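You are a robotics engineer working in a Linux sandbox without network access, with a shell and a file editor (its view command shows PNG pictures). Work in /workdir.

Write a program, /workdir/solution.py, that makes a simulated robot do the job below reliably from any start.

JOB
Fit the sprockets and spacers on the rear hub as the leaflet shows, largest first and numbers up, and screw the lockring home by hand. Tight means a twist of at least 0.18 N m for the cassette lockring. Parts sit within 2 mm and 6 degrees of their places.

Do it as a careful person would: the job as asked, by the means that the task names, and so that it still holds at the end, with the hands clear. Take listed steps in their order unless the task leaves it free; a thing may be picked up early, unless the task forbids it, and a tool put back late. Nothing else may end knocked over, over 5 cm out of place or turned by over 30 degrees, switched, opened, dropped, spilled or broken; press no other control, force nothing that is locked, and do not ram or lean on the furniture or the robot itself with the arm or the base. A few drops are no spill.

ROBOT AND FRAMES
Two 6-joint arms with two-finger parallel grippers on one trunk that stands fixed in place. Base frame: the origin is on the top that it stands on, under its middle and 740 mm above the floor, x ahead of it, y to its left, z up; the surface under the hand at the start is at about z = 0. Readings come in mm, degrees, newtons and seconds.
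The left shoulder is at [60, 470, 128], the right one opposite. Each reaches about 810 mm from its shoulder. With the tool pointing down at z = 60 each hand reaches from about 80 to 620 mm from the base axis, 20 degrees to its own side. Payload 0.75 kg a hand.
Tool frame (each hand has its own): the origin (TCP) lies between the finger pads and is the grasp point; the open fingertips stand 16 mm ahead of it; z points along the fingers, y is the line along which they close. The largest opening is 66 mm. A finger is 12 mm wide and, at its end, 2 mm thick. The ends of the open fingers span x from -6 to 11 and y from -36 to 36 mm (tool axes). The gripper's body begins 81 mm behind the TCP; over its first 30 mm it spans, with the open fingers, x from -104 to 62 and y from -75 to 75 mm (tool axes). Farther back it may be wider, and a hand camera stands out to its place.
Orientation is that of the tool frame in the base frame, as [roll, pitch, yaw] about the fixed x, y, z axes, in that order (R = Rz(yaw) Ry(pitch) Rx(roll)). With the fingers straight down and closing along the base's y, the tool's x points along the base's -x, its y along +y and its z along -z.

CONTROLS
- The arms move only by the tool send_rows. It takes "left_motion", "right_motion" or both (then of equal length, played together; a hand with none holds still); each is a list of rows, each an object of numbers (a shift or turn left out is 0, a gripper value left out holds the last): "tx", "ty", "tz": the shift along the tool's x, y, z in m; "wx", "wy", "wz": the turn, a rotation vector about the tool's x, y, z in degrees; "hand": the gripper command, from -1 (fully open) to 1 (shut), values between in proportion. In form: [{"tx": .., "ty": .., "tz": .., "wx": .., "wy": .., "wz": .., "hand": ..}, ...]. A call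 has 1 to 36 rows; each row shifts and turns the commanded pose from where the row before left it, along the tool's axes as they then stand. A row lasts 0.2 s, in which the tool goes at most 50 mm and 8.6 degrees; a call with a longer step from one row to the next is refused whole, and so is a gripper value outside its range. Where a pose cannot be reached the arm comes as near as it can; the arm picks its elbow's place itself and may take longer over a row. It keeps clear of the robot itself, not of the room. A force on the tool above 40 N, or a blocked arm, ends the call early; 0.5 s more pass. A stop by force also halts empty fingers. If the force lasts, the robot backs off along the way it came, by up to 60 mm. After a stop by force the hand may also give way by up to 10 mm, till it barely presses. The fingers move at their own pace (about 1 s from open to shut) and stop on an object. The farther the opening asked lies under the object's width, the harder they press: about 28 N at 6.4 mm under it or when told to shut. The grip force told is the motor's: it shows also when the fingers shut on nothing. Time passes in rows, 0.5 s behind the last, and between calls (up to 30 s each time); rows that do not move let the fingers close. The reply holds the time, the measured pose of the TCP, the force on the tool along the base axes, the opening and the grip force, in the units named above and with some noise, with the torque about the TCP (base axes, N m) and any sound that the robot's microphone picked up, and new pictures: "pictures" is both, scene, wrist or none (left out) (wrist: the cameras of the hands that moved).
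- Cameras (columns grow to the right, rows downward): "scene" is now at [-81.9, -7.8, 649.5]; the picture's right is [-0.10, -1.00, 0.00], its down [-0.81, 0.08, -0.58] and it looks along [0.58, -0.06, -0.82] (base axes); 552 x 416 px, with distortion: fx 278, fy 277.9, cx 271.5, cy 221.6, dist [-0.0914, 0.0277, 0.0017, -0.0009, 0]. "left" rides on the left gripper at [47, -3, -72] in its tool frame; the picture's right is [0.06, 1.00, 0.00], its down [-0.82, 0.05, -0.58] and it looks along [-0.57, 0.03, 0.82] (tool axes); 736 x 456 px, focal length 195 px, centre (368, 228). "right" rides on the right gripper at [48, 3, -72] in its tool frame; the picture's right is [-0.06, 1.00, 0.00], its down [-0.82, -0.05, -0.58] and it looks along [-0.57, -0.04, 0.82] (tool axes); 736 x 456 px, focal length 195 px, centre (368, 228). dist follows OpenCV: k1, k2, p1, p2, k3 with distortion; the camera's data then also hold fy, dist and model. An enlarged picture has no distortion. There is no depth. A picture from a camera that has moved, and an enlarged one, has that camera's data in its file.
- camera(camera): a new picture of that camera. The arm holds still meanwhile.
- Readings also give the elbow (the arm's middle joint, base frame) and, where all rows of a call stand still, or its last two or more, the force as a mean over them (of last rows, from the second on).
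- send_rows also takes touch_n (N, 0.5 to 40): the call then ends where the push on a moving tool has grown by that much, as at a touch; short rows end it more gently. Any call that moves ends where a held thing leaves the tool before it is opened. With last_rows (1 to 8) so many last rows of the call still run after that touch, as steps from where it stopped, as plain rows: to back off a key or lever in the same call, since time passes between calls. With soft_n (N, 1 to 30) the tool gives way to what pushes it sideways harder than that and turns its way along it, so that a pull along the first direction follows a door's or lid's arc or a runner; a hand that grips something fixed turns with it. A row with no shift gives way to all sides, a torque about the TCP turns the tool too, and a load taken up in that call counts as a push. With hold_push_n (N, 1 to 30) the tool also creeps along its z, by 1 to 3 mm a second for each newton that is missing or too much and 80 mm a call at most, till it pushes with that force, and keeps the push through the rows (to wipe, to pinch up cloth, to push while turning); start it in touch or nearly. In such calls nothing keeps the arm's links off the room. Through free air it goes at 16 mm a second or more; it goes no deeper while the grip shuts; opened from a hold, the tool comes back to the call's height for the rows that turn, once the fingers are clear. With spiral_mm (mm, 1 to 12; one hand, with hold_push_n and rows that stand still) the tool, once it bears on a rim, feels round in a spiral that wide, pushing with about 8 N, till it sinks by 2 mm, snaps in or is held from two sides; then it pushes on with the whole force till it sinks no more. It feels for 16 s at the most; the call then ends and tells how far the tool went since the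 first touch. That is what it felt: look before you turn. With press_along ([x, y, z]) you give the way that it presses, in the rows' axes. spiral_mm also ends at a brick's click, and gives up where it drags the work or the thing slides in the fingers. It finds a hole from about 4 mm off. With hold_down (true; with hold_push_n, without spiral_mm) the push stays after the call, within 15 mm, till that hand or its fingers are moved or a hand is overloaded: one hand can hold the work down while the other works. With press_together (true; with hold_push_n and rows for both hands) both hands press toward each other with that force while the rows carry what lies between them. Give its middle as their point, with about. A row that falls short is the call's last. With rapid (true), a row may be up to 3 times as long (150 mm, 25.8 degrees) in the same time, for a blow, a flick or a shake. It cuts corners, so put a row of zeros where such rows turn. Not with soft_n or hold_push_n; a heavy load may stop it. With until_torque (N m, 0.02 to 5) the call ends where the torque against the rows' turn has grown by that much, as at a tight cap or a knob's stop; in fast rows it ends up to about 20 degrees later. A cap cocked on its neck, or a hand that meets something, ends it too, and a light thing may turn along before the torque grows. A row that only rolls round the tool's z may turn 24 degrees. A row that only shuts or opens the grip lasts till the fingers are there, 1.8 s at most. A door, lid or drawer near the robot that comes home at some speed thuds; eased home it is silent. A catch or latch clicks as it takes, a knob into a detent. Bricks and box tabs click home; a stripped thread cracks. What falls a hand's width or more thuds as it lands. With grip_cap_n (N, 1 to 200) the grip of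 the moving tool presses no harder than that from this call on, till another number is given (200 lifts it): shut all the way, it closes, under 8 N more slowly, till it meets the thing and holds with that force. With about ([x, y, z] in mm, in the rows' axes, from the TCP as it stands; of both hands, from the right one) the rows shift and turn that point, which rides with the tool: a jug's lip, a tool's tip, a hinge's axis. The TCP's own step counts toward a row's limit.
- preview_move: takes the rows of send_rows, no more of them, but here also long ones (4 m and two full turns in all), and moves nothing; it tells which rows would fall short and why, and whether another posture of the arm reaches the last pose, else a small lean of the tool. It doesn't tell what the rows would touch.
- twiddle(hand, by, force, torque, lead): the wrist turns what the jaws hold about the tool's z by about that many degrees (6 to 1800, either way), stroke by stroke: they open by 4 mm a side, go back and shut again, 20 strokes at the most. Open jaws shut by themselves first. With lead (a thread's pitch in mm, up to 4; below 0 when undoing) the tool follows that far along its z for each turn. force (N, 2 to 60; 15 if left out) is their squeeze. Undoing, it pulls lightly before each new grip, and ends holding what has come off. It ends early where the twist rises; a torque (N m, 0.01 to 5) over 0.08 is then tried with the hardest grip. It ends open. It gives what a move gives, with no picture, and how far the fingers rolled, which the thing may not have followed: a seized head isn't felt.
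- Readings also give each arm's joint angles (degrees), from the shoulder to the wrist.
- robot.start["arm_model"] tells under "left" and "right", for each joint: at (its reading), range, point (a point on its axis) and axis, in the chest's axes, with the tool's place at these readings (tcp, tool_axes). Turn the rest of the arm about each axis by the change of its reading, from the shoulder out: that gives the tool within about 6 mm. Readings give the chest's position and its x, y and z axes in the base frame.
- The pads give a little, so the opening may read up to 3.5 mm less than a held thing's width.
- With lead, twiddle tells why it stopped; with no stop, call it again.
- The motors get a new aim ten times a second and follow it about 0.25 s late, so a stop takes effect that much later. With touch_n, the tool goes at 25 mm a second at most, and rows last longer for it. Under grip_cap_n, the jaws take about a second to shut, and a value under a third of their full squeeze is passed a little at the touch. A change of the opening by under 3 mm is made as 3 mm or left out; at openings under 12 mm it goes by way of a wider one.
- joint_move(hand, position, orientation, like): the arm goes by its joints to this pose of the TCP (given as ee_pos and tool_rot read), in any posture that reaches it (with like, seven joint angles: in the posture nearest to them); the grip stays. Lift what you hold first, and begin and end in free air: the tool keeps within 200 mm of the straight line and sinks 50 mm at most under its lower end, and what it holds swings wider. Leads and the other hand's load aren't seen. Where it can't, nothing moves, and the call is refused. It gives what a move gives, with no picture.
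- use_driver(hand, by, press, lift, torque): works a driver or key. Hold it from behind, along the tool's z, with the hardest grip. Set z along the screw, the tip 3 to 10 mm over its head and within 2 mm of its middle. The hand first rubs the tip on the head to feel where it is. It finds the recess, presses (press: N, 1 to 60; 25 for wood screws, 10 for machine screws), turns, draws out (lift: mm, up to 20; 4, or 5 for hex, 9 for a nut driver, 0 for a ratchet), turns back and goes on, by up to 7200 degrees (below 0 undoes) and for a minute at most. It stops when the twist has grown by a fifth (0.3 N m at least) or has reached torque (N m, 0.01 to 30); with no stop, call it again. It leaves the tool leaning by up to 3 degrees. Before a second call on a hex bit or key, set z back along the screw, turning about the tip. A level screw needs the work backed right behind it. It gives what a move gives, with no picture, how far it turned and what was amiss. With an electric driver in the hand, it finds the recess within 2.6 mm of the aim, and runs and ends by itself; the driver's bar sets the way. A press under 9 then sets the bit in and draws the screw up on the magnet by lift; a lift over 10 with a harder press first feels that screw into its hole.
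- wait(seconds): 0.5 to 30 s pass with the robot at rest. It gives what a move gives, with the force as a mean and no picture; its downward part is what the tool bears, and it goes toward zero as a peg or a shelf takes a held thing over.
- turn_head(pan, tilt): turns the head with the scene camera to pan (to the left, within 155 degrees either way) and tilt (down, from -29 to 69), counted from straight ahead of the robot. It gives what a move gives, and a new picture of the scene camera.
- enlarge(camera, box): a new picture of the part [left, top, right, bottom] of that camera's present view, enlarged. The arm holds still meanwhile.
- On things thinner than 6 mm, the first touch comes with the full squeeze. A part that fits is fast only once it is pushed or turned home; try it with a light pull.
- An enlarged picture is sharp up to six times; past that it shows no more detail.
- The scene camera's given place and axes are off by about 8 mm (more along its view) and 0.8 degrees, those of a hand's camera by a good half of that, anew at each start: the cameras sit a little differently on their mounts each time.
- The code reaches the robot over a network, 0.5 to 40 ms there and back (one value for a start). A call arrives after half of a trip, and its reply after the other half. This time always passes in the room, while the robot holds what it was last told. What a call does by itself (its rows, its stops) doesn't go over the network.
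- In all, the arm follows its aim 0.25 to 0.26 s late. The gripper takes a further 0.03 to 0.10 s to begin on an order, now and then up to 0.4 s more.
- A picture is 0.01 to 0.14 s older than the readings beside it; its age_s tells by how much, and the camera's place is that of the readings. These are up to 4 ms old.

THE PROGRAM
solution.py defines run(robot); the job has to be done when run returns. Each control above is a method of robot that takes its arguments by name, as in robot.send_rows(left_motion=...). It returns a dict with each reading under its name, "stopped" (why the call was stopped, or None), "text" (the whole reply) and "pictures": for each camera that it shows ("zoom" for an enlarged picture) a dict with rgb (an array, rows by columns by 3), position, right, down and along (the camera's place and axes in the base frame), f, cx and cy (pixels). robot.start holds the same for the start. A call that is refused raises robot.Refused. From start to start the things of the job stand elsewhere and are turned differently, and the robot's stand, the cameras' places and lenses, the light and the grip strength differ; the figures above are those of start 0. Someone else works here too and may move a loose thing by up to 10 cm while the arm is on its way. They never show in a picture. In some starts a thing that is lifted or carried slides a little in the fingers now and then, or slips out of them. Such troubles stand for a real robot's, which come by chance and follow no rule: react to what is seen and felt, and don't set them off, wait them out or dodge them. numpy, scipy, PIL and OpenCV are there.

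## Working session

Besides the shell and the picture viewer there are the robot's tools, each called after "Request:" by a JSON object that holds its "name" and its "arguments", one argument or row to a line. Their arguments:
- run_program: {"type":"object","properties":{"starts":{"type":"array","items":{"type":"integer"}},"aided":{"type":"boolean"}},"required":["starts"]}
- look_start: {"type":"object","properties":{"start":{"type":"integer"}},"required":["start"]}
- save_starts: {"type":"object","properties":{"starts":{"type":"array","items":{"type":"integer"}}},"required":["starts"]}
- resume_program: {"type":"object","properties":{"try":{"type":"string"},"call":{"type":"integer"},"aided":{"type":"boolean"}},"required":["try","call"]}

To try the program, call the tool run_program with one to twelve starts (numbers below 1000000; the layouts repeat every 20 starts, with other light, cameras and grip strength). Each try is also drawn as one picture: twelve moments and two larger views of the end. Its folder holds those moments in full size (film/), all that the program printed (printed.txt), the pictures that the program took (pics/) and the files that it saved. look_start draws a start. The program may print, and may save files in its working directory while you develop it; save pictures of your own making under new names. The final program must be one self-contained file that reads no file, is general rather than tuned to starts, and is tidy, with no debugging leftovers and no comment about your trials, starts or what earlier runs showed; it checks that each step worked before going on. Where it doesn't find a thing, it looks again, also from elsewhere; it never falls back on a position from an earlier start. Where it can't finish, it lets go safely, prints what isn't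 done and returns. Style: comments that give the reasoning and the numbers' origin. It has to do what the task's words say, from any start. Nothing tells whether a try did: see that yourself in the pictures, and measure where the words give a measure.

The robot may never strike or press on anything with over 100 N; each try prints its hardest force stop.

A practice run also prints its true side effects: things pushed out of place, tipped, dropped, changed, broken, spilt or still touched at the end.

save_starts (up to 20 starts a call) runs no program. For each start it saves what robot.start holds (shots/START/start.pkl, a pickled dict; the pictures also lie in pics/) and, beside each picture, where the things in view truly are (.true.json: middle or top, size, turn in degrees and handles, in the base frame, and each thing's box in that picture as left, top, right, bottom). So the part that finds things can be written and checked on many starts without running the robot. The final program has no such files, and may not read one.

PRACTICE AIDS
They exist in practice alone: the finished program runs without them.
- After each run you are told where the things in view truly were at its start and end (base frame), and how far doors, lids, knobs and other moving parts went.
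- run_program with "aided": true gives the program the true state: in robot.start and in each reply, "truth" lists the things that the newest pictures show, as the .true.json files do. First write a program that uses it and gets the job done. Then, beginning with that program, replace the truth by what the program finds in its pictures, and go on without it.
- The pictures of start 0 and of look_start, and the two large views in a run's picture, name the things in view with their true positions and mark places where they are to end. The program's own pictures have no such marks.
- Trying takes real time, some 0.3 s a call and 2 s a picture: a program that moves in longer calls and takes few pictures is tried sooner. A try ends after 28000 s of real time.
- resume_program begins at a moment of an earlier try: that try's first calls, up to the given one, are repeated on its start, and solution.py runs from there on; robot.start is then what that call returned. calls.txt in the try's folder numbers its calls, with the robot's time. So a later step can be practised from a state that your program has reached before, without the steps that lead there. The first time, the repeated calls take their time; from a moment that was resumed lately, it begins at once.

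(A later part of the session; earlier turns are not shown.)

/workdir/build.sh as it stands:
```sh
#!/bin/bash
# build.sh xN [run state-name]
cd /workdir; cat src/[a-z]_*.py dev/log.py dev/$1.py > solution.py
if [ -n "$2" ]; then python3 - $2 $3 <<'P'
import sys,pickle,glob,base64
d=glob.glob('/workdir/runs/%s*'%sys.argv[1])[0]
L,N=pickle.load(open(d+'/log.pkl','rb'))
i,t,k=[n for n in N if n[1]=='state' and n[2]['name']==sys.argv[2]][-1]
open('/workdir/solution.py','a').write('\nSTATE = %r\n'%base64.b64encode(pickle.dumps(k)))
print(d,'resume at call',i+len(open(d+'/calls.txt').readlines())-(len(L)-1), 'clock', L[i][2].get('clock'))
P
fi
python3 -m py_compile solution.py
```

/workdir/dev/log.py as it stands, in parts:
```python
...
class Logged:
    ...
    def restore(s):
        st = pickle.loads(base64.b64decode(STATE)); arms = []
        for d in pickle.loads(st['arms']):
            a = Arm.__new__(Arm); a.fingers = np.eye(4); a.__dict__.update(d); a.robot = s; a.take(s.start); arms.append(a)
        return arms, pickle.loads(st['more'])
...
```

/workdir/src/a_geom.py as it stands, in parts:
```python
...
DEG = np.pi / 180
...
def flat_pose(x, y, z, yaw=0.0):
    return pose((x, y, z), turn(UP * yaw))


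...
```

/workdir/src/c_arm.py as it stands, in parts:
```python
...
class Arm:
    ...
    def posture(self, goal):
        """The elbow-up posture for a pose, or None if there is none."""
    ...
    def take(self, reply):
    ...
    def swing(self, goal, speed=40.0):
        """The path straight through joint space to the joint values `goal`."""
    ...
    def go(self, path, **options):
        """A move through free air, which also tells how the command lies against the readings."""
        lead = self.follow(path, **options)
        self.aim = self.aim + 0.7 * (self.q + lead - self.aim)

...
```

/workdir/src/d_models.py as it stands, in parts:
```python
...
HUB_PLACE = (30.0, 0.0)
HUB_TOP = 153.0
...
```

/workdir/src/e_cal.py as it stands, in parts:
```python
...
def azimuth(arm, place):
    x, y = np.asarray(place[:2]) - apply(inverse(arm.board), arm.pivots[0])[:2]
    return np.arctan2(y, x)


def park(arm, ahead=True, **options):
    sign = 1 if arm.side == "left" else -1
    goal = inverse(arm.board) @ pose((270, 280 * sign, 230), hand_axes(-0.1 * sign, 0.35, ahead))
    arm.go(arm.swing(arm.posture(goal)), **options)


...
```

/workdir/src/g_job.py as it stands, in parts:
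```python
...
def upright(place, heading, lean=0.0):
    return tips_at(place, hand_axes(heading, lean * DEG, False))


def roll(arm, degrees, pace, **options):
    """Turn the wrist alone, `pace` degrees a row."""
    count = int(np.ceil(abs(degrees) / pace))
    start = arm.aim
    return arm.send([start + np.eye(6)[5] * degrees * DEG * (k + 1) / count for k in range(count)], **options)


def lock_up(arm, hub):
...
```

```bash
cd /workdir; cat src/g_job.py; cat dev/log.py dev/stat.py dev/show.py dev/rl.py
```

```text
class Part:
    """A ring-shaped part.  Its origin is the middle of its underside.

    `pad` is the point of the tool (x, z) that is brought to `hold`, a point of the part
    (along the hand's heading, across it, up).  `width` is the opening when it is held.
    """

    def __init__(self, name, shape, radius, home, seat, side, hold, width, lean, pad=(-1.7, TIP), clear=0.0):
        self.name, self.shape, self.radius, self.seat, self.side = name, shape, radius, seat, side
        self.pad, self.hold, self.width, self.lean = pad, np.array(hold, float), width, lean * DEG
        self.clear, self.keyed = clear, name not in ("spacer", "lock")
        self.home = self.pose = flat_pose(*home, BOARD_TOP if name == "lock" else RIB_TOP)
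        self.held = None

    def grip_pose(self, heading, ahead=0.0, above=0.0):
        axes = hand_axes(heading, self.lean, True)
        point = self.pose[:3, 3] + turn(UP * heading) @ (self.hold + [ahead, 0, above])
        return pose(point - axes @ [self.pad[0], 0, self.pad[1]], axes)


def parts():
    def spacer(peg, seat):
        return Part('spacer', SHAPES['spacer'], 21, peg, seat, 'left', (-1.5, 0, -2.5), 40.4, 24)
    return [
        Part('cluster', SHAPES['cluster'], 59, (45, 175), 122, 'left', (-4.8, 29.9, 8.2), 27.5, 8),
        spacer(PEGS[0], 134),
        Part('17', SHAPES['17'], 36, PEGS[3], 137, 'right', (4.0, 0, 1), 64.8, 35, (-8.4, -3), 7),
        spacer(PEGS[1], 139),
        Part('15', SHAPES['15'], 32, PEGS[4], 142, 'right', (-1.5, 0, -3), 61.7, 28),
        spacer(PEGS[2], 144),
        Part('13', SHAPES['13'], 28, PEGS[5], 147, 'right', (-1.5, 0, -2.5), 53.8, 28),
        Part('11', SHAPES['11'], 24, PEGS[6], 149, 'right', (-1.5, 0, 0.5), 45.8, 28)]


def watch(arm, part):
    """See how the part lies in the fingers."""
    view = arm.look_at((arm.tool() @ part.held)[:3, 3], part.radius + 8)
    guess = arm.tool() @ part.held
    others = scattered(arm.tool() @ pose((part.pad[0], 0, part.pad[1])), spread((2, 1, 2), (6, 8, 3)), 4000) @ guess
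    fit = best_fit(view, part.shape, guess, spread(3, 6), others)
    note(view, part.name, fit, 'held', 'moved', twist_between(guess, fit.pose) / spread(1, 1), arm.opening)  # dbg
    if fit.share > 0.45:
        spin = 0.0 if part.keyed else yaw_of(inverse(fit.pose) @ guess)
        part.held = inverse(arm.tool()) @ fit.pose @ flat_pose(0, 0, 0, spin)
    elif abs(arm.opening - part.width) > 2.5:
        raise Trouble("the %s is not seen in the fingers" % part.name)
    return view


def heading_for(arm, goals, preferred):
    """The heading nearest to the preferred one that keeps the joints well off their limits at all `goals`."""
    def merit(heading):
        postures = [arm.posture(goal) for goal in goals(heading)]
        room = min(arm.room(q) for q in postures)
        if room < 0 or np.ptp([q[5] for q in postures]) > np.pi:
            return -np.inf
        return min(room, 8 * DEG) - 0.2 * abs(heading - preferred)
    best = max(preferred + np.arange(-40, 41, 8) * DEG, key=merit)
    if merit(best) == -np.inf:
        raise Trouble("the %s arm finds no posture" % arm.side)
    return best


def pick(arm, part, heading):
    opening = min(66, part.width + 10)
    arm.go(arm.swing(arm.posture(part.grip_pose(heading, 0, 130))), hand=1 - opening / 33)
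    arm.move(part.grip_pose(heading, 0, 28))
    view = arm.look_at(part.pose[:3, 3], part.radius + 10)
    fit = locate(view, part.shape, part.pose, 4, (-6, -3, 0, 3, 6) if part.keyed else (0,))
    note(view, part.name, fit, 'located')  # dbg
    if fit.share < 0.5:
        raise Trouble("the %s is not where it was" % part.name)
    part.pose = flat_pose(*fit.pose[:2, 3], part.pose[2, 3], yaw_of(fit.pose))
    settle(arm, part.grip_pose(heading, part.clear, 20 if part.clear else 11), 0.7, 3)
    if part.clear:
        settle(arm, part.grip_pose(heading, part.clear), 1.0, 1.5, 10)
    settle(arm, part.grip_pose(heading), 1.0, 1.0, 10, 3)
    arm.grip(0)
    part.held = inverse(arm.tool()) @ part.pose
    watch(arm, part)
    log('   tip corner', apply(inverse(part.held), (-1.7, 0, 16)))  # dbg
    arm.move(raised(arm.tool(), 25), 10)


def steps(corners, counts):
    """The rows of a path through these corners, with so many rows from each to the next."""
    corners = np.array(corners, float)
    return np.vstack([np.linspace(a, b, n + 1)[1:] for a, b, n in zip(corners, corners[1:], counts)])


def at_hub(part, hub, heading, ahead, across, above, tilt):
    """The tool pose that holds the part so far from the hub's top, its near side lower by `tilt` degrees."""
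    frame = flat_pose(0, 0, 0, heading)
    return hub @ frame @ pose((ahead, across, above), turn((0, -tilt * DEG, 0))) @ inverse(frame) @ inverse(part.held)


def thread(arm, part, hub, heading):
    def at(*place):
        return at_hub(part, hub, heading, *place)

    def show(tag):  # dbg
        F = flat_pose(0, 0, 0, heading); log('  %-6s' % tag, fmt(inverse(hub @ F) @ arm.tool() @ part.held @ F), arm.force @ F[:3, :3])  # dbg
    if not part.keyed:
        part.held = part.held @ flat_pose(0, 0, 0, np.arctan2(*arm.tool()[1::-1, 0]) - heading - yaw_of(arm.tool() @ part.held))
    arm.move(at(-2.5, 0, 24, 9))
    for attempt in range(5):
        arm.move(at(-2.5, 0, 10, 9), 10)
        view = watch(arm, part)
        fit = find_hub(view, hub, 2.4)
        note(view, 'hub', fit, 'hub')  # dbg
        if fit.share > 0.5:
            hub = flat_pose(*fit.pose[:2, 3], HUB_TOP)
        arm.through([at(*p) for p in steps([(-2.5, 0, 10, 9), (-2.5, 0, -4, 9)], [7])])
        show('down')  # dbg
        arm.through([at(*p) for p in steps([(-2.5, 0, -4, 9), (-1.0, 1.2, -5, 9), (-0.3, -1.2, -6, 9), (0.3, 0.8, -6, 9), (0.6, 0, -6, 9)], [3, 3, 3, 2])])
        show('slide')  # dbg
        arm.through([at(*p) for p in steps([(0.6, 0, -6, 9), (0.3, 0, -6, 0)], [6])])
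        show('level')  # dbg
        arm.through([at(*p) for p in steps([(0.3, 0, -6, 0), (-0.7, 0, -7, 0), (0, 0.7, -7, 0), (0, -0.7, -7, 0), (0, 0, -7, 0)], [2, 2, 2, 2])])
        show('push')  # dbg
        watch(arm, part)
        if (arm.tool() @ part.held)[2, 3] < HUB_TOP - 1.7:
            return hub
        arm.move(raised(arm.tool(), 6), 10)
    raise Trouble("the %s does not go on" % part.name)


def let_go(arm, part, heading):
    arm.send([arm.q])
    arm.grip(min(66, part.width + 8))
    if part.clear:
        arm.move(pose(turn(UP * heading) @ [part.clear + 1, 0, 0]) @ arm.tool(), 10)
    arm.move(raised(arm.tool(), 25), 10)


def inspect(arm, part, hub):
    view = arm.look_at(hub[:3, 3], part.radius + 12)
    fit = find_hub(view, hub, 2.4)
    note(view, 'hub', fit, 'hub')  # dbg
    if fit.share > 0.4:
        hub = flat_pose(*fit.pose[:2, 3], HUB_TOP)
    poses = np.array([flat_pose(*hub[:2, 3], z) for z in np.arange(part.seat - 1, 156, 1.0)])
    fit = Fit([(view, part.shape[:2 if part.name == 'cluster' else 1])], poses[view.score(part.shape[:1], poses, 2).argmax()], spread((1, 1, 3), 3), (1, .7, .4, .4))
    note(view, part.name, fit, 'SEATED', part.seat)  # dbg
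    arm.move(raised(arm.tool(), 25))
    if fit.pose[2, 3] > part.seat + 2:
        raise Trouble("the %s is not seated" % part.name)
    return hub


def fit_part(arm, part, hub):
    sign = 1 if arm.side == "left" else -1

    def over_hub(heading):
        lying = inverse(part.grip_pose(heading)) @ flat_pose(*part.pose[:3, 3])
        part.held = lying
        return [at_hub(part, hub, heading, 0, 0, above, tilt) for above, tilt in ((-7, 0), (24, 9))]

    def over_part(heading):
        return [part.grip_pose(heading, 0, above) for above in (0, 130)]
    preferred = azimuth(arm, HUB_PLACE) + sign * 36 * DEG
    if part.keyed:
        first = second = heading_for(arm, lambda heading: over_part(heading) + over_hub(heading), preferred)
    else:
        first, second = heading_for(arm, over_part, -8 * DEG), heading_for(arm, over_hub, preferred)
    log('==', part.name, 'headings %.0f %.0f' % (first / DEG, second / DEG), 'preferred %.0f' % (preferred / DEG))  # dbg
    pick(arm, part, first)
    arm.move(raised(arm.tool(), 105))
    watch(arm, part)
    hub = thread(arm, part, hub, second)
    let_go(arm, part, second)
    return inspect(arm, part, hub)


def upright(place, heading, lean=0.0):
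    return tips_at(place, hand_axes(heading, lean * DEG, False))


def roll(arm, degrees, pace, **options):
    """Turn the wrist alone, `pace` degrees a row."""
    count = int(np.ceil(abs(degrees) / pace))
    start = arm.aim
    return arm.send([start + np.eye(6)[5] * degrees * DEG * (k + 1) / count for k in range(count)], **options)


def lock_up(arm, hub):
    ring = Part('lock', SHAPES['lock'], 20, (-82, 0), 148, 'left', (0, 0, 9), 37.6, 0, (0, TIP))
    log('== lock')  # dbg
    heading = azimuth(arm, HUB_PLACE) + 75 * DEG
    arm.go(arm.swing(arm.posture(upright(ring.pose[:3, 3] + UP * 170, heading, 0))), hand=-0.5)
    arm.move(upright(ring.pose[:3, 3] + UP * 35, heading))
    view = arm.look_at(ring.pose[:3, 3] + UP * 10, 30)
    fit = locate(view, ring.shape, ring.pose, 4, (0,))
    note(view, 'lock', fit, 'located')  # dbg
    if fit.share < 0.4:
        raise Trouble("the lockring is not where it was")
    ring.pose = flat_pose(*fit.pose[:2, 3], BOARD_TOP)
    settle(arm, upright(ring.pose[:3, 3] + UP * 20, heading), 0.7, 3)
    settle(arm, upright(ring.pose[:3, 3] + UP * 9, heading), 0.8, 1.0, 10, 3)
    arm.grip(0)
    ring.held = inverse(arm.tool()) @ ring.pose
    arm.move(raised(arm.tool(), 25), 10)
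    arm.move(upright(ring.pose[:3, 3] + UP * 139, heading))
    watch(arm, ring)
    arm.move(hub @ flat_pose(0, 0, 5.5) @ inverse(ring.held))
    watch(arm, ring)

    def show(tag):  # dbg
        log('  %-6s' % tag, fmt(inverse(hub) @ arm.tool() @ ring.held), arm.force, arm.reply['left_moment'], arm.opening, (arm.q / DEG)[[2, 5]], arm.reply['stopped'])  # dbg
    settle(arm, hub @ flat_pose(0, 0, 4) @ inverse(ring.held), 0.5, 1.5, 10)
    show('hover')  # dbg
    arm.through([hub @ flat_pose(*p) @ inverse(ring.held) for p in steps([(0, 0, 4), (0, 0, -5)], [18])])
    show('down')  # dbg
    watch(arm, ring)
    turned = 0.0
    for stroke in range(12):
        before = arm.q[5]
        stopped = roll(arm, 160, 5, until_torque=0.12)
        turned += (arm.q[5] - before) / DEG
        show('%.0f' % turned)  # dbg
        if stopped:
            break
        arm.send([arm.q])
        arm.grip(48)
        roll(arm, -160, 20)
        settle(arm, upright(hub[:3, 3] + UP * (7 - turned / 360), heading), 0.6, 1.0, 10, 3)
        arm.grip(0)
        show('grip')  # dbg
    for k in range(14):
        roll(arm, 3, 1, rest=3)
        show('tight')  # dbg
        if arm.reply['left_moment'][2] > 0.4:
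            break
    arm.send([arm.q])
    arm.grip(52)
    arm.move(upright(hub[:3, 3] + UP * 18, heading))
    view = arm.look_at(hub[:3, 3], 35)
    fit = Fit([(view, ring.shape)], flat_pose(*hub[:2, 3], 149), spread((1, 1, 3), 2), (2, 1, .7, .4, .4))
    note(view, 'lock', fit, 'HOME')  # dbg
    arm.move(upright(hub[:3, 3] + UP * 45 + [-20, 50, 0], heading))


def experiment(robot):
    _, board = find_board(robot.start['pictures']['scene'], robot.start['pictures']['scene']['dist'])
    arms = {side: Arm(robot, side) for side in ("right", "left")}
    for arm in arms.values():
        arm.board = board
        park(arm, False)
    for arm in arms.values():
        calibrate(arm)
        park(arm)
    robot.keep('cal', arms.values())  # dbg
    hub = flat_pose(*HUB_PLACE, HUB_TOP)
    stack = parts()
    for part, after in zip(stack, stack[1:] + stack[:1]):
        arm = arms[part.side]
        hub = fit_part(arm, part, hub)
        if after.side != part.side:
            park(arm)
    park(arms["left"], False)
    lock_up(arms["left"], hub)
    park(arms["left"], False)


import pickle, time, traceback, base64
np.set_printoptions(precision=2, suppress=True, linewidth=170)
class Logged:
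    def __init__(s, robot):
        s.r = robot; s.start = robot.start; s.Refused = robot.Refused; s.log = []; s.truth = {}; s.add('start', {}, robot.start); s.notes = []
    def add(s, name, k, r):
        r = dict(r)
        for t in r.get('truth') or []: s.truth[t['name'] + ('' if 'spacer' not in t['name'] else str(sum(1 for u in r['truth'][:r['truth'].index(t)] if 'spacer' in u['name'])))] = t
        if r.get('pictures'): r['pictures'] = {c: dict(p, rgb=cv2.imencode('.png', np.ascontiguousarray(p['rgb']))[1]) for c, p in r['pictures'].items()}
        s.log.append((name, k, r))
    def __getattr__(s, name):
        def f(**k):
            r = getattr(s.r, name)(**k); s.add(name, k, r); return r
        return f
    def note(s, kind, **k): s.notes.append((len(s.log) - 1, kind, k))
    def keep(s, tag, arms, **k):
        s.note('state', name=tag, arms=pickle.dumps([{n: v for n, v in a.__dict__.items() if n not in ('robot', 'reply')} for a in arms]), more=pickle.dumps(k))
    def restore(s):
        st = pickle.loads(base64.b64decode(STATE)); arms = []
        for d in pickle.loads(st['arms']):
            a = Arm.__new__(Arm); a.fingers = np.eye(4); a.__dict__.update(d); a.robot = s; a.take(s.start); arms.append(a)
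        return arms, pickle.loads(st['more'])
    def save(s): pickle.dump((s.log, s.notes), open('log.pkl', 'wb'))
def run(robot):
    r = Logged(robot)
    try: experiment(r)
    except Exception: print(traceback.format_exc()[-1500:])
    finally: r.save()
def fmt(T): return '[%.2f %.2f %.2f | %.1f %.1f %.1f]' % (*T[:3, 3], *(turn_vector(T[:3, :3]) / DEG))
LINES = []
def log(*a): LINES.append('%3d ' % (len(ROBOT.log) - 1) + ' '.join(map(str, a)))
def note(view, name, fit, tag, *more):
    ROBOT.note('fit', cam=view.camera, poses=[(name, fit.pose)], tag=tag, share=fit.share); log(' %-8s' % tag, fmt(fit.pose), 'sh %.2f' % fit.share, *more)
def run(robot):
    global ROBOT
    ROBOT = r = Logged(robot)
    try: experiment(r); log('DONE')
    except Trouble as e: log('TROUBLE', e)
    except Exception: log(traceback.format_exc()[-700:])
    finally: r.save(); open('lines.txt', 'w').write('\n'.join(LINES) + '\n'); print(LINES[-1])
import sys,glob,re
for d in sorted(sum([glob.glob(f'/workdir/runs/{r}*') for r in sys.argv[1:]],[])):
    T=open(d+'/lines.txt').read(); out=[]
    for b in T.split('== ')[1:]:
        name=b.split()[0]; mv=[[float(x) for x in m.split()] for m in re.findall(r'moved \[([^\]]*)\]',b)]
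        n=b.count(' down '); z=re.findall(r'push +\[\S+ \S+ (\S+)',b)
        sl=max([max(map(abs,m[:3])) for m in mv[1:3]] or [0])
        out.append('%s:%d(%s)%s'%(name[:2],n,z[-1][:4] if z else '','!%.1f'%sl if sl>.9 else ''))
    print(d[14:],' '.join(out),T.strip().split('\n')[-1][4:40])
exec(open('/workdir/dev/rl.py').read())
L,N,rb=load(sys.argv[1])
zs=[i for i,(nm,k,r) in enumerate(L) if 'zoom' in (r.get('pictures') or {})]
sel=eval('zs[%s]'%sys.argv[2]) if len(sys.argv)>2 else zs
w=int(sys.argv[3]) if len(sys.argv)>3 else 500
ims=[]
SH=dict(SHAPES,hub=HUB)
for i in sel:
    for p in L[i][2]['pictures'].values():
        img=(255*(p['rgb']/255.)**.7).astype(np.uint8).copy()
        for j,t,k in N:
            if j==i and t=='fit':
                v=View(p,k['cam'])
                for nm,T in k['poses']: overlay(v,SH[nm],T,img,(255,0,255) if nm=='hub' else (0,255,0))
        cv2.putText(img,str(i),(5,30),0,1,(255,0,0),2);ims.append(img)
sheet(ims,cols=min(len(ims),max(1,1500//w)),w=w)
import pickle,time,sys,glob
exec(''.join(open(f).read() for f in sorted(glob.glob('/workdir/src/[a-z]_*.py'))))
np.set_printoptions(precision=2,suppress=True,linewidth=190)
class Rb: pass
def load(run):
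    L,N=pickle.load(open(glob.glob(f'/workdir/runs/{run}*/log.pkl')[0],'rb'))
    for nm,k,r in L:
        for c,p in (r.get('pictures') or {}).items(): p['rgb']=cv2.imdecode(p['rgb'],1)
    rb=Rb();rb.start=L[0][2]
    return L,N,rb
def sheet(ims,cols=2,out='/tmp/a.png',w=736,gamma=1):
    ims=[cv2.resize((255*(np.clip(i,0,255)/255.)**gamma).astype(np.uint8),(w,w*456//736),interpolation=cv2.INTER_AREA) for i in ims]
    ims+=[ims[0]*0]*(-len(ims)%cols)
    cv2.imwrite(out,np.vstack([np.hstack(ims[j:j+cols]) for j in range(0,len(ims),cols)])[...,::-1])
def overlay(v,shape,T,img=None,col=(0,255,0)):
    img=v.rgb.astype(np.uint8).copy() if img is None else img
    for e in shape:
        px,n,ok=v.trace(e.outline(apply(inverse(T),v.camera[:3,3])),e.along,T)
        for u in px[ok]: cv2.circle(img,(int(round(u[0]*16)),int(round(u[1]*16))),14,col,-1,cv2.LINE_AA,4)
    return img
def state(N,name,rb=None):
    i,t,k=[n for n in N if n[1]=='state' and n[2]['name']==name][-1]
    arms=[]
    for d in pickle.loads(k['arms']):
        a=Arm.__new__(Arm);a.__dict__.update(d);arms.append(a)
    return i,arms,pickle.loads(k['more'])
```

```bash
cd /workdir; python3 dev/stat.py 028; ls runs | tail -15; for d in runs/028*; do if grep -q '== lock' $d/lines.txt; then echo $d; sed -n '/== lock/,$p' $d/lines.txt | head -14; fi; done | cut -c1-190 | head -60
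```

```text
028_start10 cl:2(-4.5)!2.7 sp:1(-6.2) 17:2(-4.4) sp:1(-7.3) 15:1(-7.4) sp:1(-5.7) 13:1(-3.8) 11:1(-4.2)!1.0 lo:1() DONE
028_start11 cl:5(-0.3) TROUBLE the cluster does not go on
028_start15 cl:1(-7.1) sp:1(-7.9) 17:5(4.97)!1.9 TROUBLE the 17 does not go on
028_start3 cl:5(0.29) TROUBLE the cluster does not go on
028_start5 cl:2(-5.6) sp:1(-8.0) 17:3(-3.6) sp:1(-8.0) 15:1(-6.3) sp:1(-6.1) 13:2(-5.6) 11:1(-3.7) lo:1() DONE
028_start7 cl:4(-2.5) sp:1(-8.3) 17:1(1.76)!1.2 TROUBLE the right arm was stopped: s
025_start0
025_start4
026_start0
026_start1
026_start2
026_start6
026_start8
026_start9
027_start9
028_start10
028_start11
028_start15
028_start3
028_start5
028_start7
runs/028_start10
256 == lock
259  located  [-81.63 -0.20 30.14 | -0.1 0.3 -0.0] sh 0.87
267  held     [-82.93 0.09 155.85 | 0.7 0.1 0.5] sh 0.76 moved [ 0.46 -0.77  0.51  0.22 -0.5  -0.  ] 37.6
269  held     [29.73 0.20 158.59 | -0.5 1.0 0.3] sh 0.82 moved [-0.18 -0.06  0.02 -0.21  0.7   0.  ] 37.6
273   hover  [-1.04 -0.43 3.26 | 0.2 -0.1 -0.2] [ 2.  -5.2 -1.1] [0.14, 0.11, -0.03] 37.6 [58.75 76.79] None
274   down   [0.06 -1.27 0.38 | -0.6 -0.1 -0.0] [ 1.2 -4.   0.1] [0.06, 0.0, 0.01] 37.6 [60.09 76.76] None
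275  held     [29.74 -0.85 153.45 | -0.7 -0.1 -0.1] sh 0.81 moved [-0.04 -0.02  0.07 -0.08  0.06  0.  ] 37.6
276   21     [-0.45 -1.82 -1.46 | -0.9 0.2 20.6] [-2.4  6.7 -2.2] [-0.24, -0.04, 0.03] 37.6 [60.53 97.4 ] stopped in row 7 (left hand): the torque grew by the amount asked; the commanded pos
277   tight  [-0.13 -1.87 -1.36 | -1.0 0.3 23.1] [-0.4  0.9 -0.8] [-0.11, 0.0, 0.0] 37.6 [60.5  99.86] None
278   tight  [-0.04 -1.81 -1.34 | -1.0 0.2 26.0] [ 0.6 -1.7 -0.1] [-0.11, 0.05, 0.01] 37.6 [ 60.59 102.79] None
279   tight  [-0.25 -1.81 -1.24 | -1.0 0.3 29.1] [-1.6  5.3 -3.6] [-0.23, -0.03, 0.0] 37.6 [ 60.42 105.89] None
280   tight  [-0.36 -1.89 -1.16 | -1.1 0.4 31.7] [-1.7  3.6 -2. ] [-0.17, -0.14, 0.02] 37.6 [ 60.55 108.45] None
281   tight  [-0.19 -2.01 -1.15 | -1.1 0.4 35.0] [-1.7  3.  -0.8] [-0.14, 0.04, 0.01] 37.6 [ 60.45 111.76] None
282   tight  [-0.04 -2.02 -1.04 | -1.0 0.4 38.1] [-1.2  3.5 -1.3] [-0.11, 0.02, 0.01] 37.6 [ 60.36 114.87] None
runs/028_start5
280 == lock
283  located  [-81.49 -0.09 29.91 | -0.2 0.1 -0.0] sh 0.86
294  held     [-80.71 2.04 153.92 | 1.0 0.6 -4.8] sh 0.82 moved [ 0.1  -1.4   0.26  0.44  0.14 -3.79] 37.8
296  held     [28.44 -1.30 159.30 | -0.4 0.5 -0.2] sh 0.76 moved [ 0.06 -0.05 -0.15 -0.32 -0.08  0.  ] 37.8
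298   hover  [-0.01 -0.06 2.83 | 0.1 0.1 0.2] [ 4.8 -9.1  2.8] [0.09, 0.14, -0.02] 37.8 [58.34 76.93] None
299   down   [-0.27 -0.07 0.07 | -0.5 -0.3 0.0] [ 4.9 -8.7  5.9] [0.19, 0.2, -0.05] 37.7 [60.21 76.86] None
300  held     [29.93 0.52 153.06 | -0.6 -0.2 0.0] sh 0.84 moved [ 0.01  0.01 -0.03 -0.    0.07  0.  ] 37.7
301   25     [-0.18 -0.65 -1.82 | -0.9 -0.2 25.3] [ 1.5 -1.8 -0.5] [0.07, 0.12, 0.06] 37.7 [ 60.78 102.24] stopped in row 8 (left hand): the torque grew by the amount asked; the commanded po
302   tight  [-0.11 -0.67 -1.83 | -0.9 -0.1 27.0] [ 1.8 -4.1  0.7] [0.19, 0.01, -0.09] 37.7 [ 60.75 103.9 ] None
303   tight  [-0.09 -0.68 -1.83 | -0.9 -0.1 29.2] [-0.4  1.5 -2.3] [-0.03, -0.03, -0.16] 37.7 [ 60.73 106.11] None
304   tight  [-0.46 -1.27 -1.83 | -1.1 -0.0 31.8] [ 2.4 -6.1  2.6] [0.28, 0.08, -0.28] 37.7 [ 60.81 108.76] None
305   tight  [-0.75 -1.16 -2.02 | -1.1 0.0 36.4] [-0.7  3.2 -3.4] [-0.13, -0.02, 0.0] 37.6 [ 60.8  113.49] None
306   tight  [-0.65 -1.32 -1.93 | -1.1 0.1 39.0] [ 1.5 -3.1  0.8] [0.15, -0.02, -0.05] 37.6 [ 60.8  116.06] None
307   tight  [-0.58 -1.35 -2.05 | -1.2 0.3 42.1] [ 2.1 -6.2  4.1] [0.21, -0.01, 0.0] 37.6 [ 60.8  119.11] None
```

```bash
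cd /workdir; cat dev/x12.py; tail -5 runs/028_start5/calls.txt | cut -c1-200; sed -n 278,283p runs/028_start5/calls.txt | cut -c1-160; grep -B8 '== lock' runs/028_start5/lines.txt | cut -c1-150;  sed -n '/== lock/,$p' runs/028_start5/lines.txt | tail -12 | cut -c1-170
```

```text
def experiment(robot):
    (R, L), k = robot.restore(); a = L
    a.take(robot.wait(seconds=0.5)); a.aim = a.q.copy()
    T = a.tool()
    for z in np.arange(1, 13, 1.0):
        try: a.through([raised(T, -z)], rest=3)
        except Trouble as e: log(str(e)[:100])
        r = robot.enlarge(camera='left', box=[268, 100, 468, 300]) if z % 2 == 0 else {}
        log(z, apply(a.tool(), (0, 0, 16)), a.force, a.reply['left_moment'], a.opening, '%.1f' % (a.q[5] / DEG), [(t['centre'], t['yaw'], t['tilt']) for t in r.get('truth') or [] if 'lockring' in t['name']])
    print('\n'.join(LINES))
317 517.0 s send_rows
318 521.7 s send_rows
319 521.7 s enlarge
320 523.5 s send_rows
321 526.2 s send_rows
278 450.0 s send_rows
279 457.7 s send_rows
280 459.0 s send_rows
281 462.3 s send_rows
282 464.9 s send_rows
283 464.9 s enlarge
267  hub      [30.25 0.33 153.02 | 0.0 -0.0 0.1] sh 0.51
268   down   [-1.19 -0.57 0.01 | 0.2 -9.7 -0.5] [-1.99 -1.05  9.1 ]
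269   slide  [-0.80 -0.44 -0.01 | 0.3 -9.6 -0.5] [-9.01 -6.81  5.3 ]
270   level  [0.23 -0.20 -3.67 | 0.1 -0.3 -0.1] [-5.54 -5.    0.2 ]
271   push   [0.67 0.18 -3.75 | 0.2 -0.4 0.0] [-2.59 -2.89  1.  ]
272  held     [30.58 0.68 149.85 | -1.2 2.6 -0.1] sh 0.71 moved [-0.14 -0.06  0.4  -1.5   2.91 -0.11] 45.7
276  hub      [30.46 0.65 153.02 | -0.0 0.0 0.0] sh 0.58
276  SEATED   [30.46 0.58 148.32 | 0.2 0.1 0.3] sh 0.71 149
280 == lock
306   tight  [-0.65 -1.32 -1.93 | -1.1 0.1 39.0] [ 1.5 -3.1  0.8] [0.15, -0.02, -0.05] 37.6 [ 60.8  116.06] None
307   tight  [-0.58 -1.35 -2.05 | -1.2 0.3 42.1] [ 2.1 -6.2  4.1] [0.21, -0.01, 0.0] 37.6 [ 60.8  119.11] None
308   tight  [-0.24 -1.59 -0.74 | -1.2 0.3 45.3] [ 0.6 -2.7  0.3] [0.1, 0.02, -0.05] 37.6 [ 60.46 122.31] None
309   tight  [-0.11 -1.61 -0.34 | -1.3 0.3 48.0] [-1.2  0.9 -1.4] [-0.24, -0.06, -0.02] 37.6 [ 60.4 125. ] None
310   tight  [0.04 -1.75 -0.23 | -1.4 0.3 51.3] [-2.4  3.8 -3. ] [-0.21, -0.05, 0.03] 37.6 [ 60.39 128.31] None
311   tight  [0.14 -1.76 -0.24 | -1.4 0.4 54.4] [ 0.4  0.2 -1.3] [-0.15, 0.02, -0.02] 37.6 [ 60.34 131.38] None
312   tight  [0.28 -1.79 -0.23 | -1.4 0.5 57.3] [ 0.2  0.7 -1.8] [-0.1, -0.01, 0.0] 37.6 [ 60.38 134.27] None
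313   tight  [0.34 -1.89 -0.22 | -1.4 0.4 60.3] [-0.1  0.4 -1. ] [-0.13, -0.03, -0.03] 37.6 [ 60.31 137.31] None
314   tight  [0.43 -1.91 -0.23 | -1.5 0.5 63.3] [-0.7  1.3 -1.2] [-0.17, 0.03, -0.03] 37.6 [ 60.27 140.27] None
315   tight  [0.48 -1.70 -0.12 | -1.5 0.5 66.2] [ 1.5 -4.8  1. ] [0.0, 0.08, -0.04] 37.6 [ 60.28 143.18] None
319  HOME     [30.75 1.28 151.04 | 0.0 0.7 0.0] sh 0.66
321 DONE
```

```bash
cd /workdir; python3 - <<'E'
import re
s=open('src/g_job.py').read()
s=s.replace("heading = azimuth(arm, HUB_PLACE) + 75 * DEG\n    arm.go(arm.swing(arm.posture(upright(ring","heading = azimuth(arm, HUB_PLACE) + 75 * DEG\n    arm.go(arm.swing(arm.posture(upright(ring")
s=s.replace("stopped = roll(arm, 160, 5, until_torque=0.12)","stopped = roll(arm, -160, 5, until_torque=0.15)")
s=s.replace("roll(arm, -160, 20)","roll(arm, 160, 20)").replace("(7 - turned / 360)","(7 + turned / 360)")
s=s.replace("roll(arm, 3, 1, rest=3)","roll(arm, -3, 1, rest=3)").replace("if arm.reply['left_moment'][2] > 0.4:","if abs(arm.reply['left_moment'][2]) > 0.6:")
s=s.replace("arm.opening, (arm.q / DEG)[[2, 5]], arm.reply['stopped'])","arm.opening, (arm.q / DEG)[[2, 5]], str(arm.reply['stopped'])[:30], arm.reply.get('sound'), [l for l in arm.reply['text'].split('\\n') if 'ound' in l or 'heard' in l])")
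open('src/g_job.py','w').write(s)
E
cat > dev/x13.py <<'E'
def experiment(robot):
    (R, L), k = robot.restore(); a = L
    a.take(robot.wait(seconds=0.5)); a.aim = a.q.copy()
    lock_up(a, flat_pose(30.46, 0.65, HUB_TOP))
    park(a, False)
E
./build.sh x13 028_start5 cal
```

```text
/workdir/runs/028_start5 resume at call 32 clock 72.9
```

Request:
{"name": "resume_program", "arguments": {
  "try": "028_start5",
  "call": 280
}}

```text
start 5: the program ran to its end; ended at 680 s after 104 calls; force stops 0; side effects: none; picture: runs/029_start5/film.png
truly, at the start (base frame, mm): sprocket cluster middle [285.0, 195.0, 54.0], turned -90.0 degrees; spacer ring middle [160.0, 245.0, 50.0], turned -90.0 degrees; seventeen-tooth sprocket middle [300.0, -195.0, 49.0], turned -90.0 degrees; spacer ring middle [160.0, 177.0, 50.0], turned -90.0 degrees; fifteen-tooth sprocket middle [175.0, -95.0, 49.0], turned -90.0 degrees; spacer ring middle [160.0, 109.0, 50.0], turned -90.0 degrees; thirteen-tooth sprocket middle [295.0, -90.0, 49.0], turned -90.0 degrees; collared sprocket middle [175.0, -190.0, 51.0], turned -90.0 degrees; cassette lockring middle [158.0, 20.0, 37.0], turned -90.0 degrees; rear hub middle [270.0, 20.0, 92.0], turned -90.0 degrees; cassette leaflet middle [502.0, 49.0, 133.0], turned -89.0 degrees; cassette work board middle [240.0, 20.0, 26.0], turned -90.0 degrees
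truly, at the end (base frame, mm): sprocket cluster middle [270.0, 21.0, 128.0], turned -91.0 degrees; seventeen-tooth sprocket middle [271.0, 20.0, 138.0], turned -92.0 degrees; fifteen-tooth sprocket middle [271.0, 20.0, 143.0], turned -91.0 degrees; thirteen-tooth sprocket middle [270.0, 20.0, 148.0], turned -92.0 degrees; collared sprocket middle [270.0, 21.0, 151.0], turned -92.0 degrees; cassette lockring middle [270.0, 20.0, 154.0], turned -119.0 degrees; rear hub middle [270.0, 20.0, 92.0], turned -91.0 degrees; cassette work board middle [240.0, 20.0, 26.0], turned -90.0 degrees; cassette leaflet middle [502.0, 49.0, 133.0], turned -89.0 degrees; spares tin middle [560.0, -465.0, 28.0], turned -96.0 degrees; abrasives box middle [560.0, 505.0, 35.0], turned -86.0 degrees
104 DONE
```

```bash
cd /workdir; cut -c1-190 runs/029_start5/lines.txt
```

```text
  1 == lock
  4  located  [-81.40 -0.21 29.69 | -0.1 0.1 0.1] sh 0.84
 13  held     [-81.27 0.60 156.75 | 1.0 0.8 -1.7] sh 0.86 moved [ 0.08 -0.84  0.27  0.27 -0.09 -1.59] 37.7
 15  held     [28.97 0.32 159.35 | -0.2 0.6 0.1] sh 0.84 moved [-0.01 -0.05 -0.15 -0.34  0.2   0.  ] 37.7
 19   hover  [0.44 0.24 2.98 | 0.1 -0.1 -0.0] [ 0.3 -2.1  0.7] [0.15, 0.06, -0.03] 37.7 [58.43 76.08] None None []
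 20   down   [-0.81 -1.10 -0.03 | -0.4 -0.2 0.0] [ 5.2 -9.1  7.7] [0.23, 0.1, -0.04] 37.7 [59.62 76.29] None None []
 21  held     [29.64 -0.65 152.76 | -0.5 -0.1 -0.0] sh 0.82 moved [ 0.    0.01 -0.02  0.    0.06 -0.  ] 37.7
 22   -160   [0.20 -0.67 -0.33 | 1.4 -1.9 -159.7] [ 4.4 -7.6  5.4] [0.16, 0.08, 0.04] 37.7 [ 60.1  -83.45] None None []
 28   grip   [-0.83 -0.85 -4.82 | 0.6 0.7 0.3] [-3.8  6.2 -0.4] [-0.07, -0.1, 0.02] 38.0 [58.56 76.46] None None []
 29   -319   [0.65 -0.25 -5.92 | 0.5 0.0 -159.3] [-1.   1.3 -0.1] [-0.25, -0.22, 0.06] 37.8 [ 58.92 -83.24] None None []
 34   grip   [-1.15 -0.43 -5.68 | 0.5 0.4 0.1] [  4.  -10.2  -0.8] [0.26, 0.25, -0.03] 37.6 [59.39 76.36] None None []
 35   -479   [2.76 1.14 -6.38 | 1.0 -0.7 -159.4] [ 4.3 -5.5 -0.1] [0.15, 0.07, 0.06] 37.6 [ 60.1  -83.58] None None []
 41   grip   [-1.26 -0.73 -4.41 | 0.4 0.6 0.0] [-5.  10.9 -0.5] [-0.42, -0.23, 0.03] 37.6 [58.94 76.22] None None []
 42   -639   [2.69 0.32 -5.05 | 1.2 -0.2 -159.3] [ 3.8 -4.2  8.2] [0.24, 0.11, 0.03] 37.6 [ 59.   -83.29] None None []
 49   grip   [0.52 -0.26 -4.40 | 0.2 0.4 0.1] [-0.2  0.2 -2.1] [0.08, 0.09, 0.02] 37.7 [59.32 76.11] None None []
 50   -799   [1.49 0.42 -5.03 | 0.6 -0.4 -159.5] [-1.9  1.8 -2.5] [-0.14, 0.08, 0.05] 37.7 [ 59.32 -83.59] None None []
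 55   grip   [-0.78 0.09 -7.16 | 0.3 0.2 0.2] [  5.4 -10.3   4.4] [0.48, 0.16, -0.04] 37.6 [60.19 76.39] None None []
 56   -958   [1.63 0.98 -7.67 | 1.0 -0.3 -159.0] [ 1.4 -1.9 -0.1] [-0.1, -0.05, 0.03] 37.6 [ 60.04 -83.03] None None []
 61   grip   [-0.99 0.03 -6.59 | 0.4 0.5 -0.1] [-2.2  4.2 -0.9] [-0.38, -0.07, 0.0] 37.6 [59.83 76.05] None None []
 62   -1118  [1.75 1.00 -6.95 | 1.1 0.1 -159.6] [ 3.3 -4.3 -0.8] [0.11, 0.01, 0.07] 37.6 [ 59.48 -83.55] None None []
 69   grip   [-1.04 0.28 -6.87 | 0.5 0.4 0.1] [  4.5 -10.8  -0.2] [0.02, 0.0, 0.01] 37.7 [59.88 76.3 ] None None []
 70   -1277  [2.09 1.60 -7.10 | 0.7 -0.8 -159.0] [ 2.9 -6.4  0.6] [0.04, -0.02, 0.05] 37.7 [ 60.6  -83.23] None None []
 76   grip   [-0.91 0.47 -7.38 | 0.7 0.5 0.2] [-0.9  3.4  1.1] [0.02, 0.12, -0.03] 37.6 [59.68 76.35] None None []
 77   -1436  [2.07 1.13 -7.86 | 1.0 0.4 -158.6] [0.3 2.2 2.6] [-0.02, -0.21, 0.14] 37.6 [ 59.22 -82.61] None None []
 83   grip   [-0.84 0.17 -8.50 | 0.4 0.6 0.3] [ 4.5 -8.2  1.2] [0.15, 0.09, 0.02] 37.4 [60.07 76.39] None None []
 84   -1451  [-0.74 0.74 -8.60 | 0.5 0.6 -14.9] [-1.   1.7 -0.4] [-0.22, 0.16, -0.25] 37.4 [60.14 61.16] stopped in row 4 (left hand):  None []
 85   tight  [-0.74 0.74 -8.60 | 0.5 0.6 -14.9] [-0.2 -2.7  1.3] [-0.14, 0.08, 0.24] 37.4 [60.14 61.16] None None []
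 86   tight  [-0.71 0.76 -8.60 | 0.5 0.5 -17.4] [-0.4 -0.1  0.6] [-0.37, 0.09, 0.31] 37.4 [60.18 58.67] None None []
 87   tight  [-0.64 0.80 -8.61 | 0.6 0.6 -20.4] [-0.7  1.3 -0.4] [-0.32, 0.02, 0.3] 37.4 [60.09 55.65] None None []
 88   tight  [-0.61 0.92 -8.60 | 0.6 0.6 -23.1] [-3.3  5.4 -0.1] [-0.42, 0.04, 0.35] 37.4 [60.15 52.95] None None []
 89   tight  [-0.49 0.94 -8.60 | 0.6 0.5 -25.7] [-2.4  1.7  0. ] [-0.35, 0.02, 0.38] 37.4 [60.16 50.35] None None []
 90   tight  [-0.51 1.07 -8.61 | 0.6 0.6 -28.3] [-0.9  1.  -0.3] [-0.23, 0.06, 0.43] 37.4 [60.14 47.72] None None []
 91   tight  [-0.40 1.10 -8.61 | 0.6 0.6 -31.5] [-0.4 -0.6  1.3] [0.02, 0.02, 0.43] 37.4 [60.12 44.52] None None []
 92   tight  [-0.34 1.03 -8.60 | 0.6 0.5 -35.4] [-3.6  5.3  0. ] [-0.25, 0.0, 0.34] 37.6 [60.13 40.64] None None []
 93   tight  [-0.22 1.03 -8.60 | 0.6 0.5 -37.9] [ 0.5 -1.   1.6] [0.07, 0.1, 0.39] 37.6 [60.15 38.13] None None []
 94   tight  [-0.21 1.04 -8.60 | 0.6 0.5 -40.4] [-0.2 -1.2  1.2] [-0.05, 0.14, 0.44] 37.6 [60.19 35.62] None None []
 95   tight  [-0.08 1.08 -8.59 | 0.6 0.4 -42.9] [-2.3  2.3  0.2] [-0.16, 0.01, 0.53] 37.6 [60.13 33.13] None None []
 96   tight  [-0.28 1.36 -8.59 | 0.7 0.5 -45.9] [-2.7  2.3 -0.2] [-0.26, -0.01, 0.52] 37.6 [60.05 30.15] None None []
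 97   tight  [-0.30 1.33 -8.61 | 0.6 0.6 -48.8] [-1.2 -2.   3.2] [0.2, -0.07, 0.54] 37.6 [60.13 27.2 ] None None []
 98   tight  [-0.83 1.47 -8.52 | 0.6 0.7 -51.4] [-1.1 -1.6  3.6] [0.17, -0.09, 0.56] 37.7 [60.13 24.62] None None []
102  HOME     [31.08 0.65 146.92 | 0.2 0.3 0.0] sh 0.79
104 DONE
```

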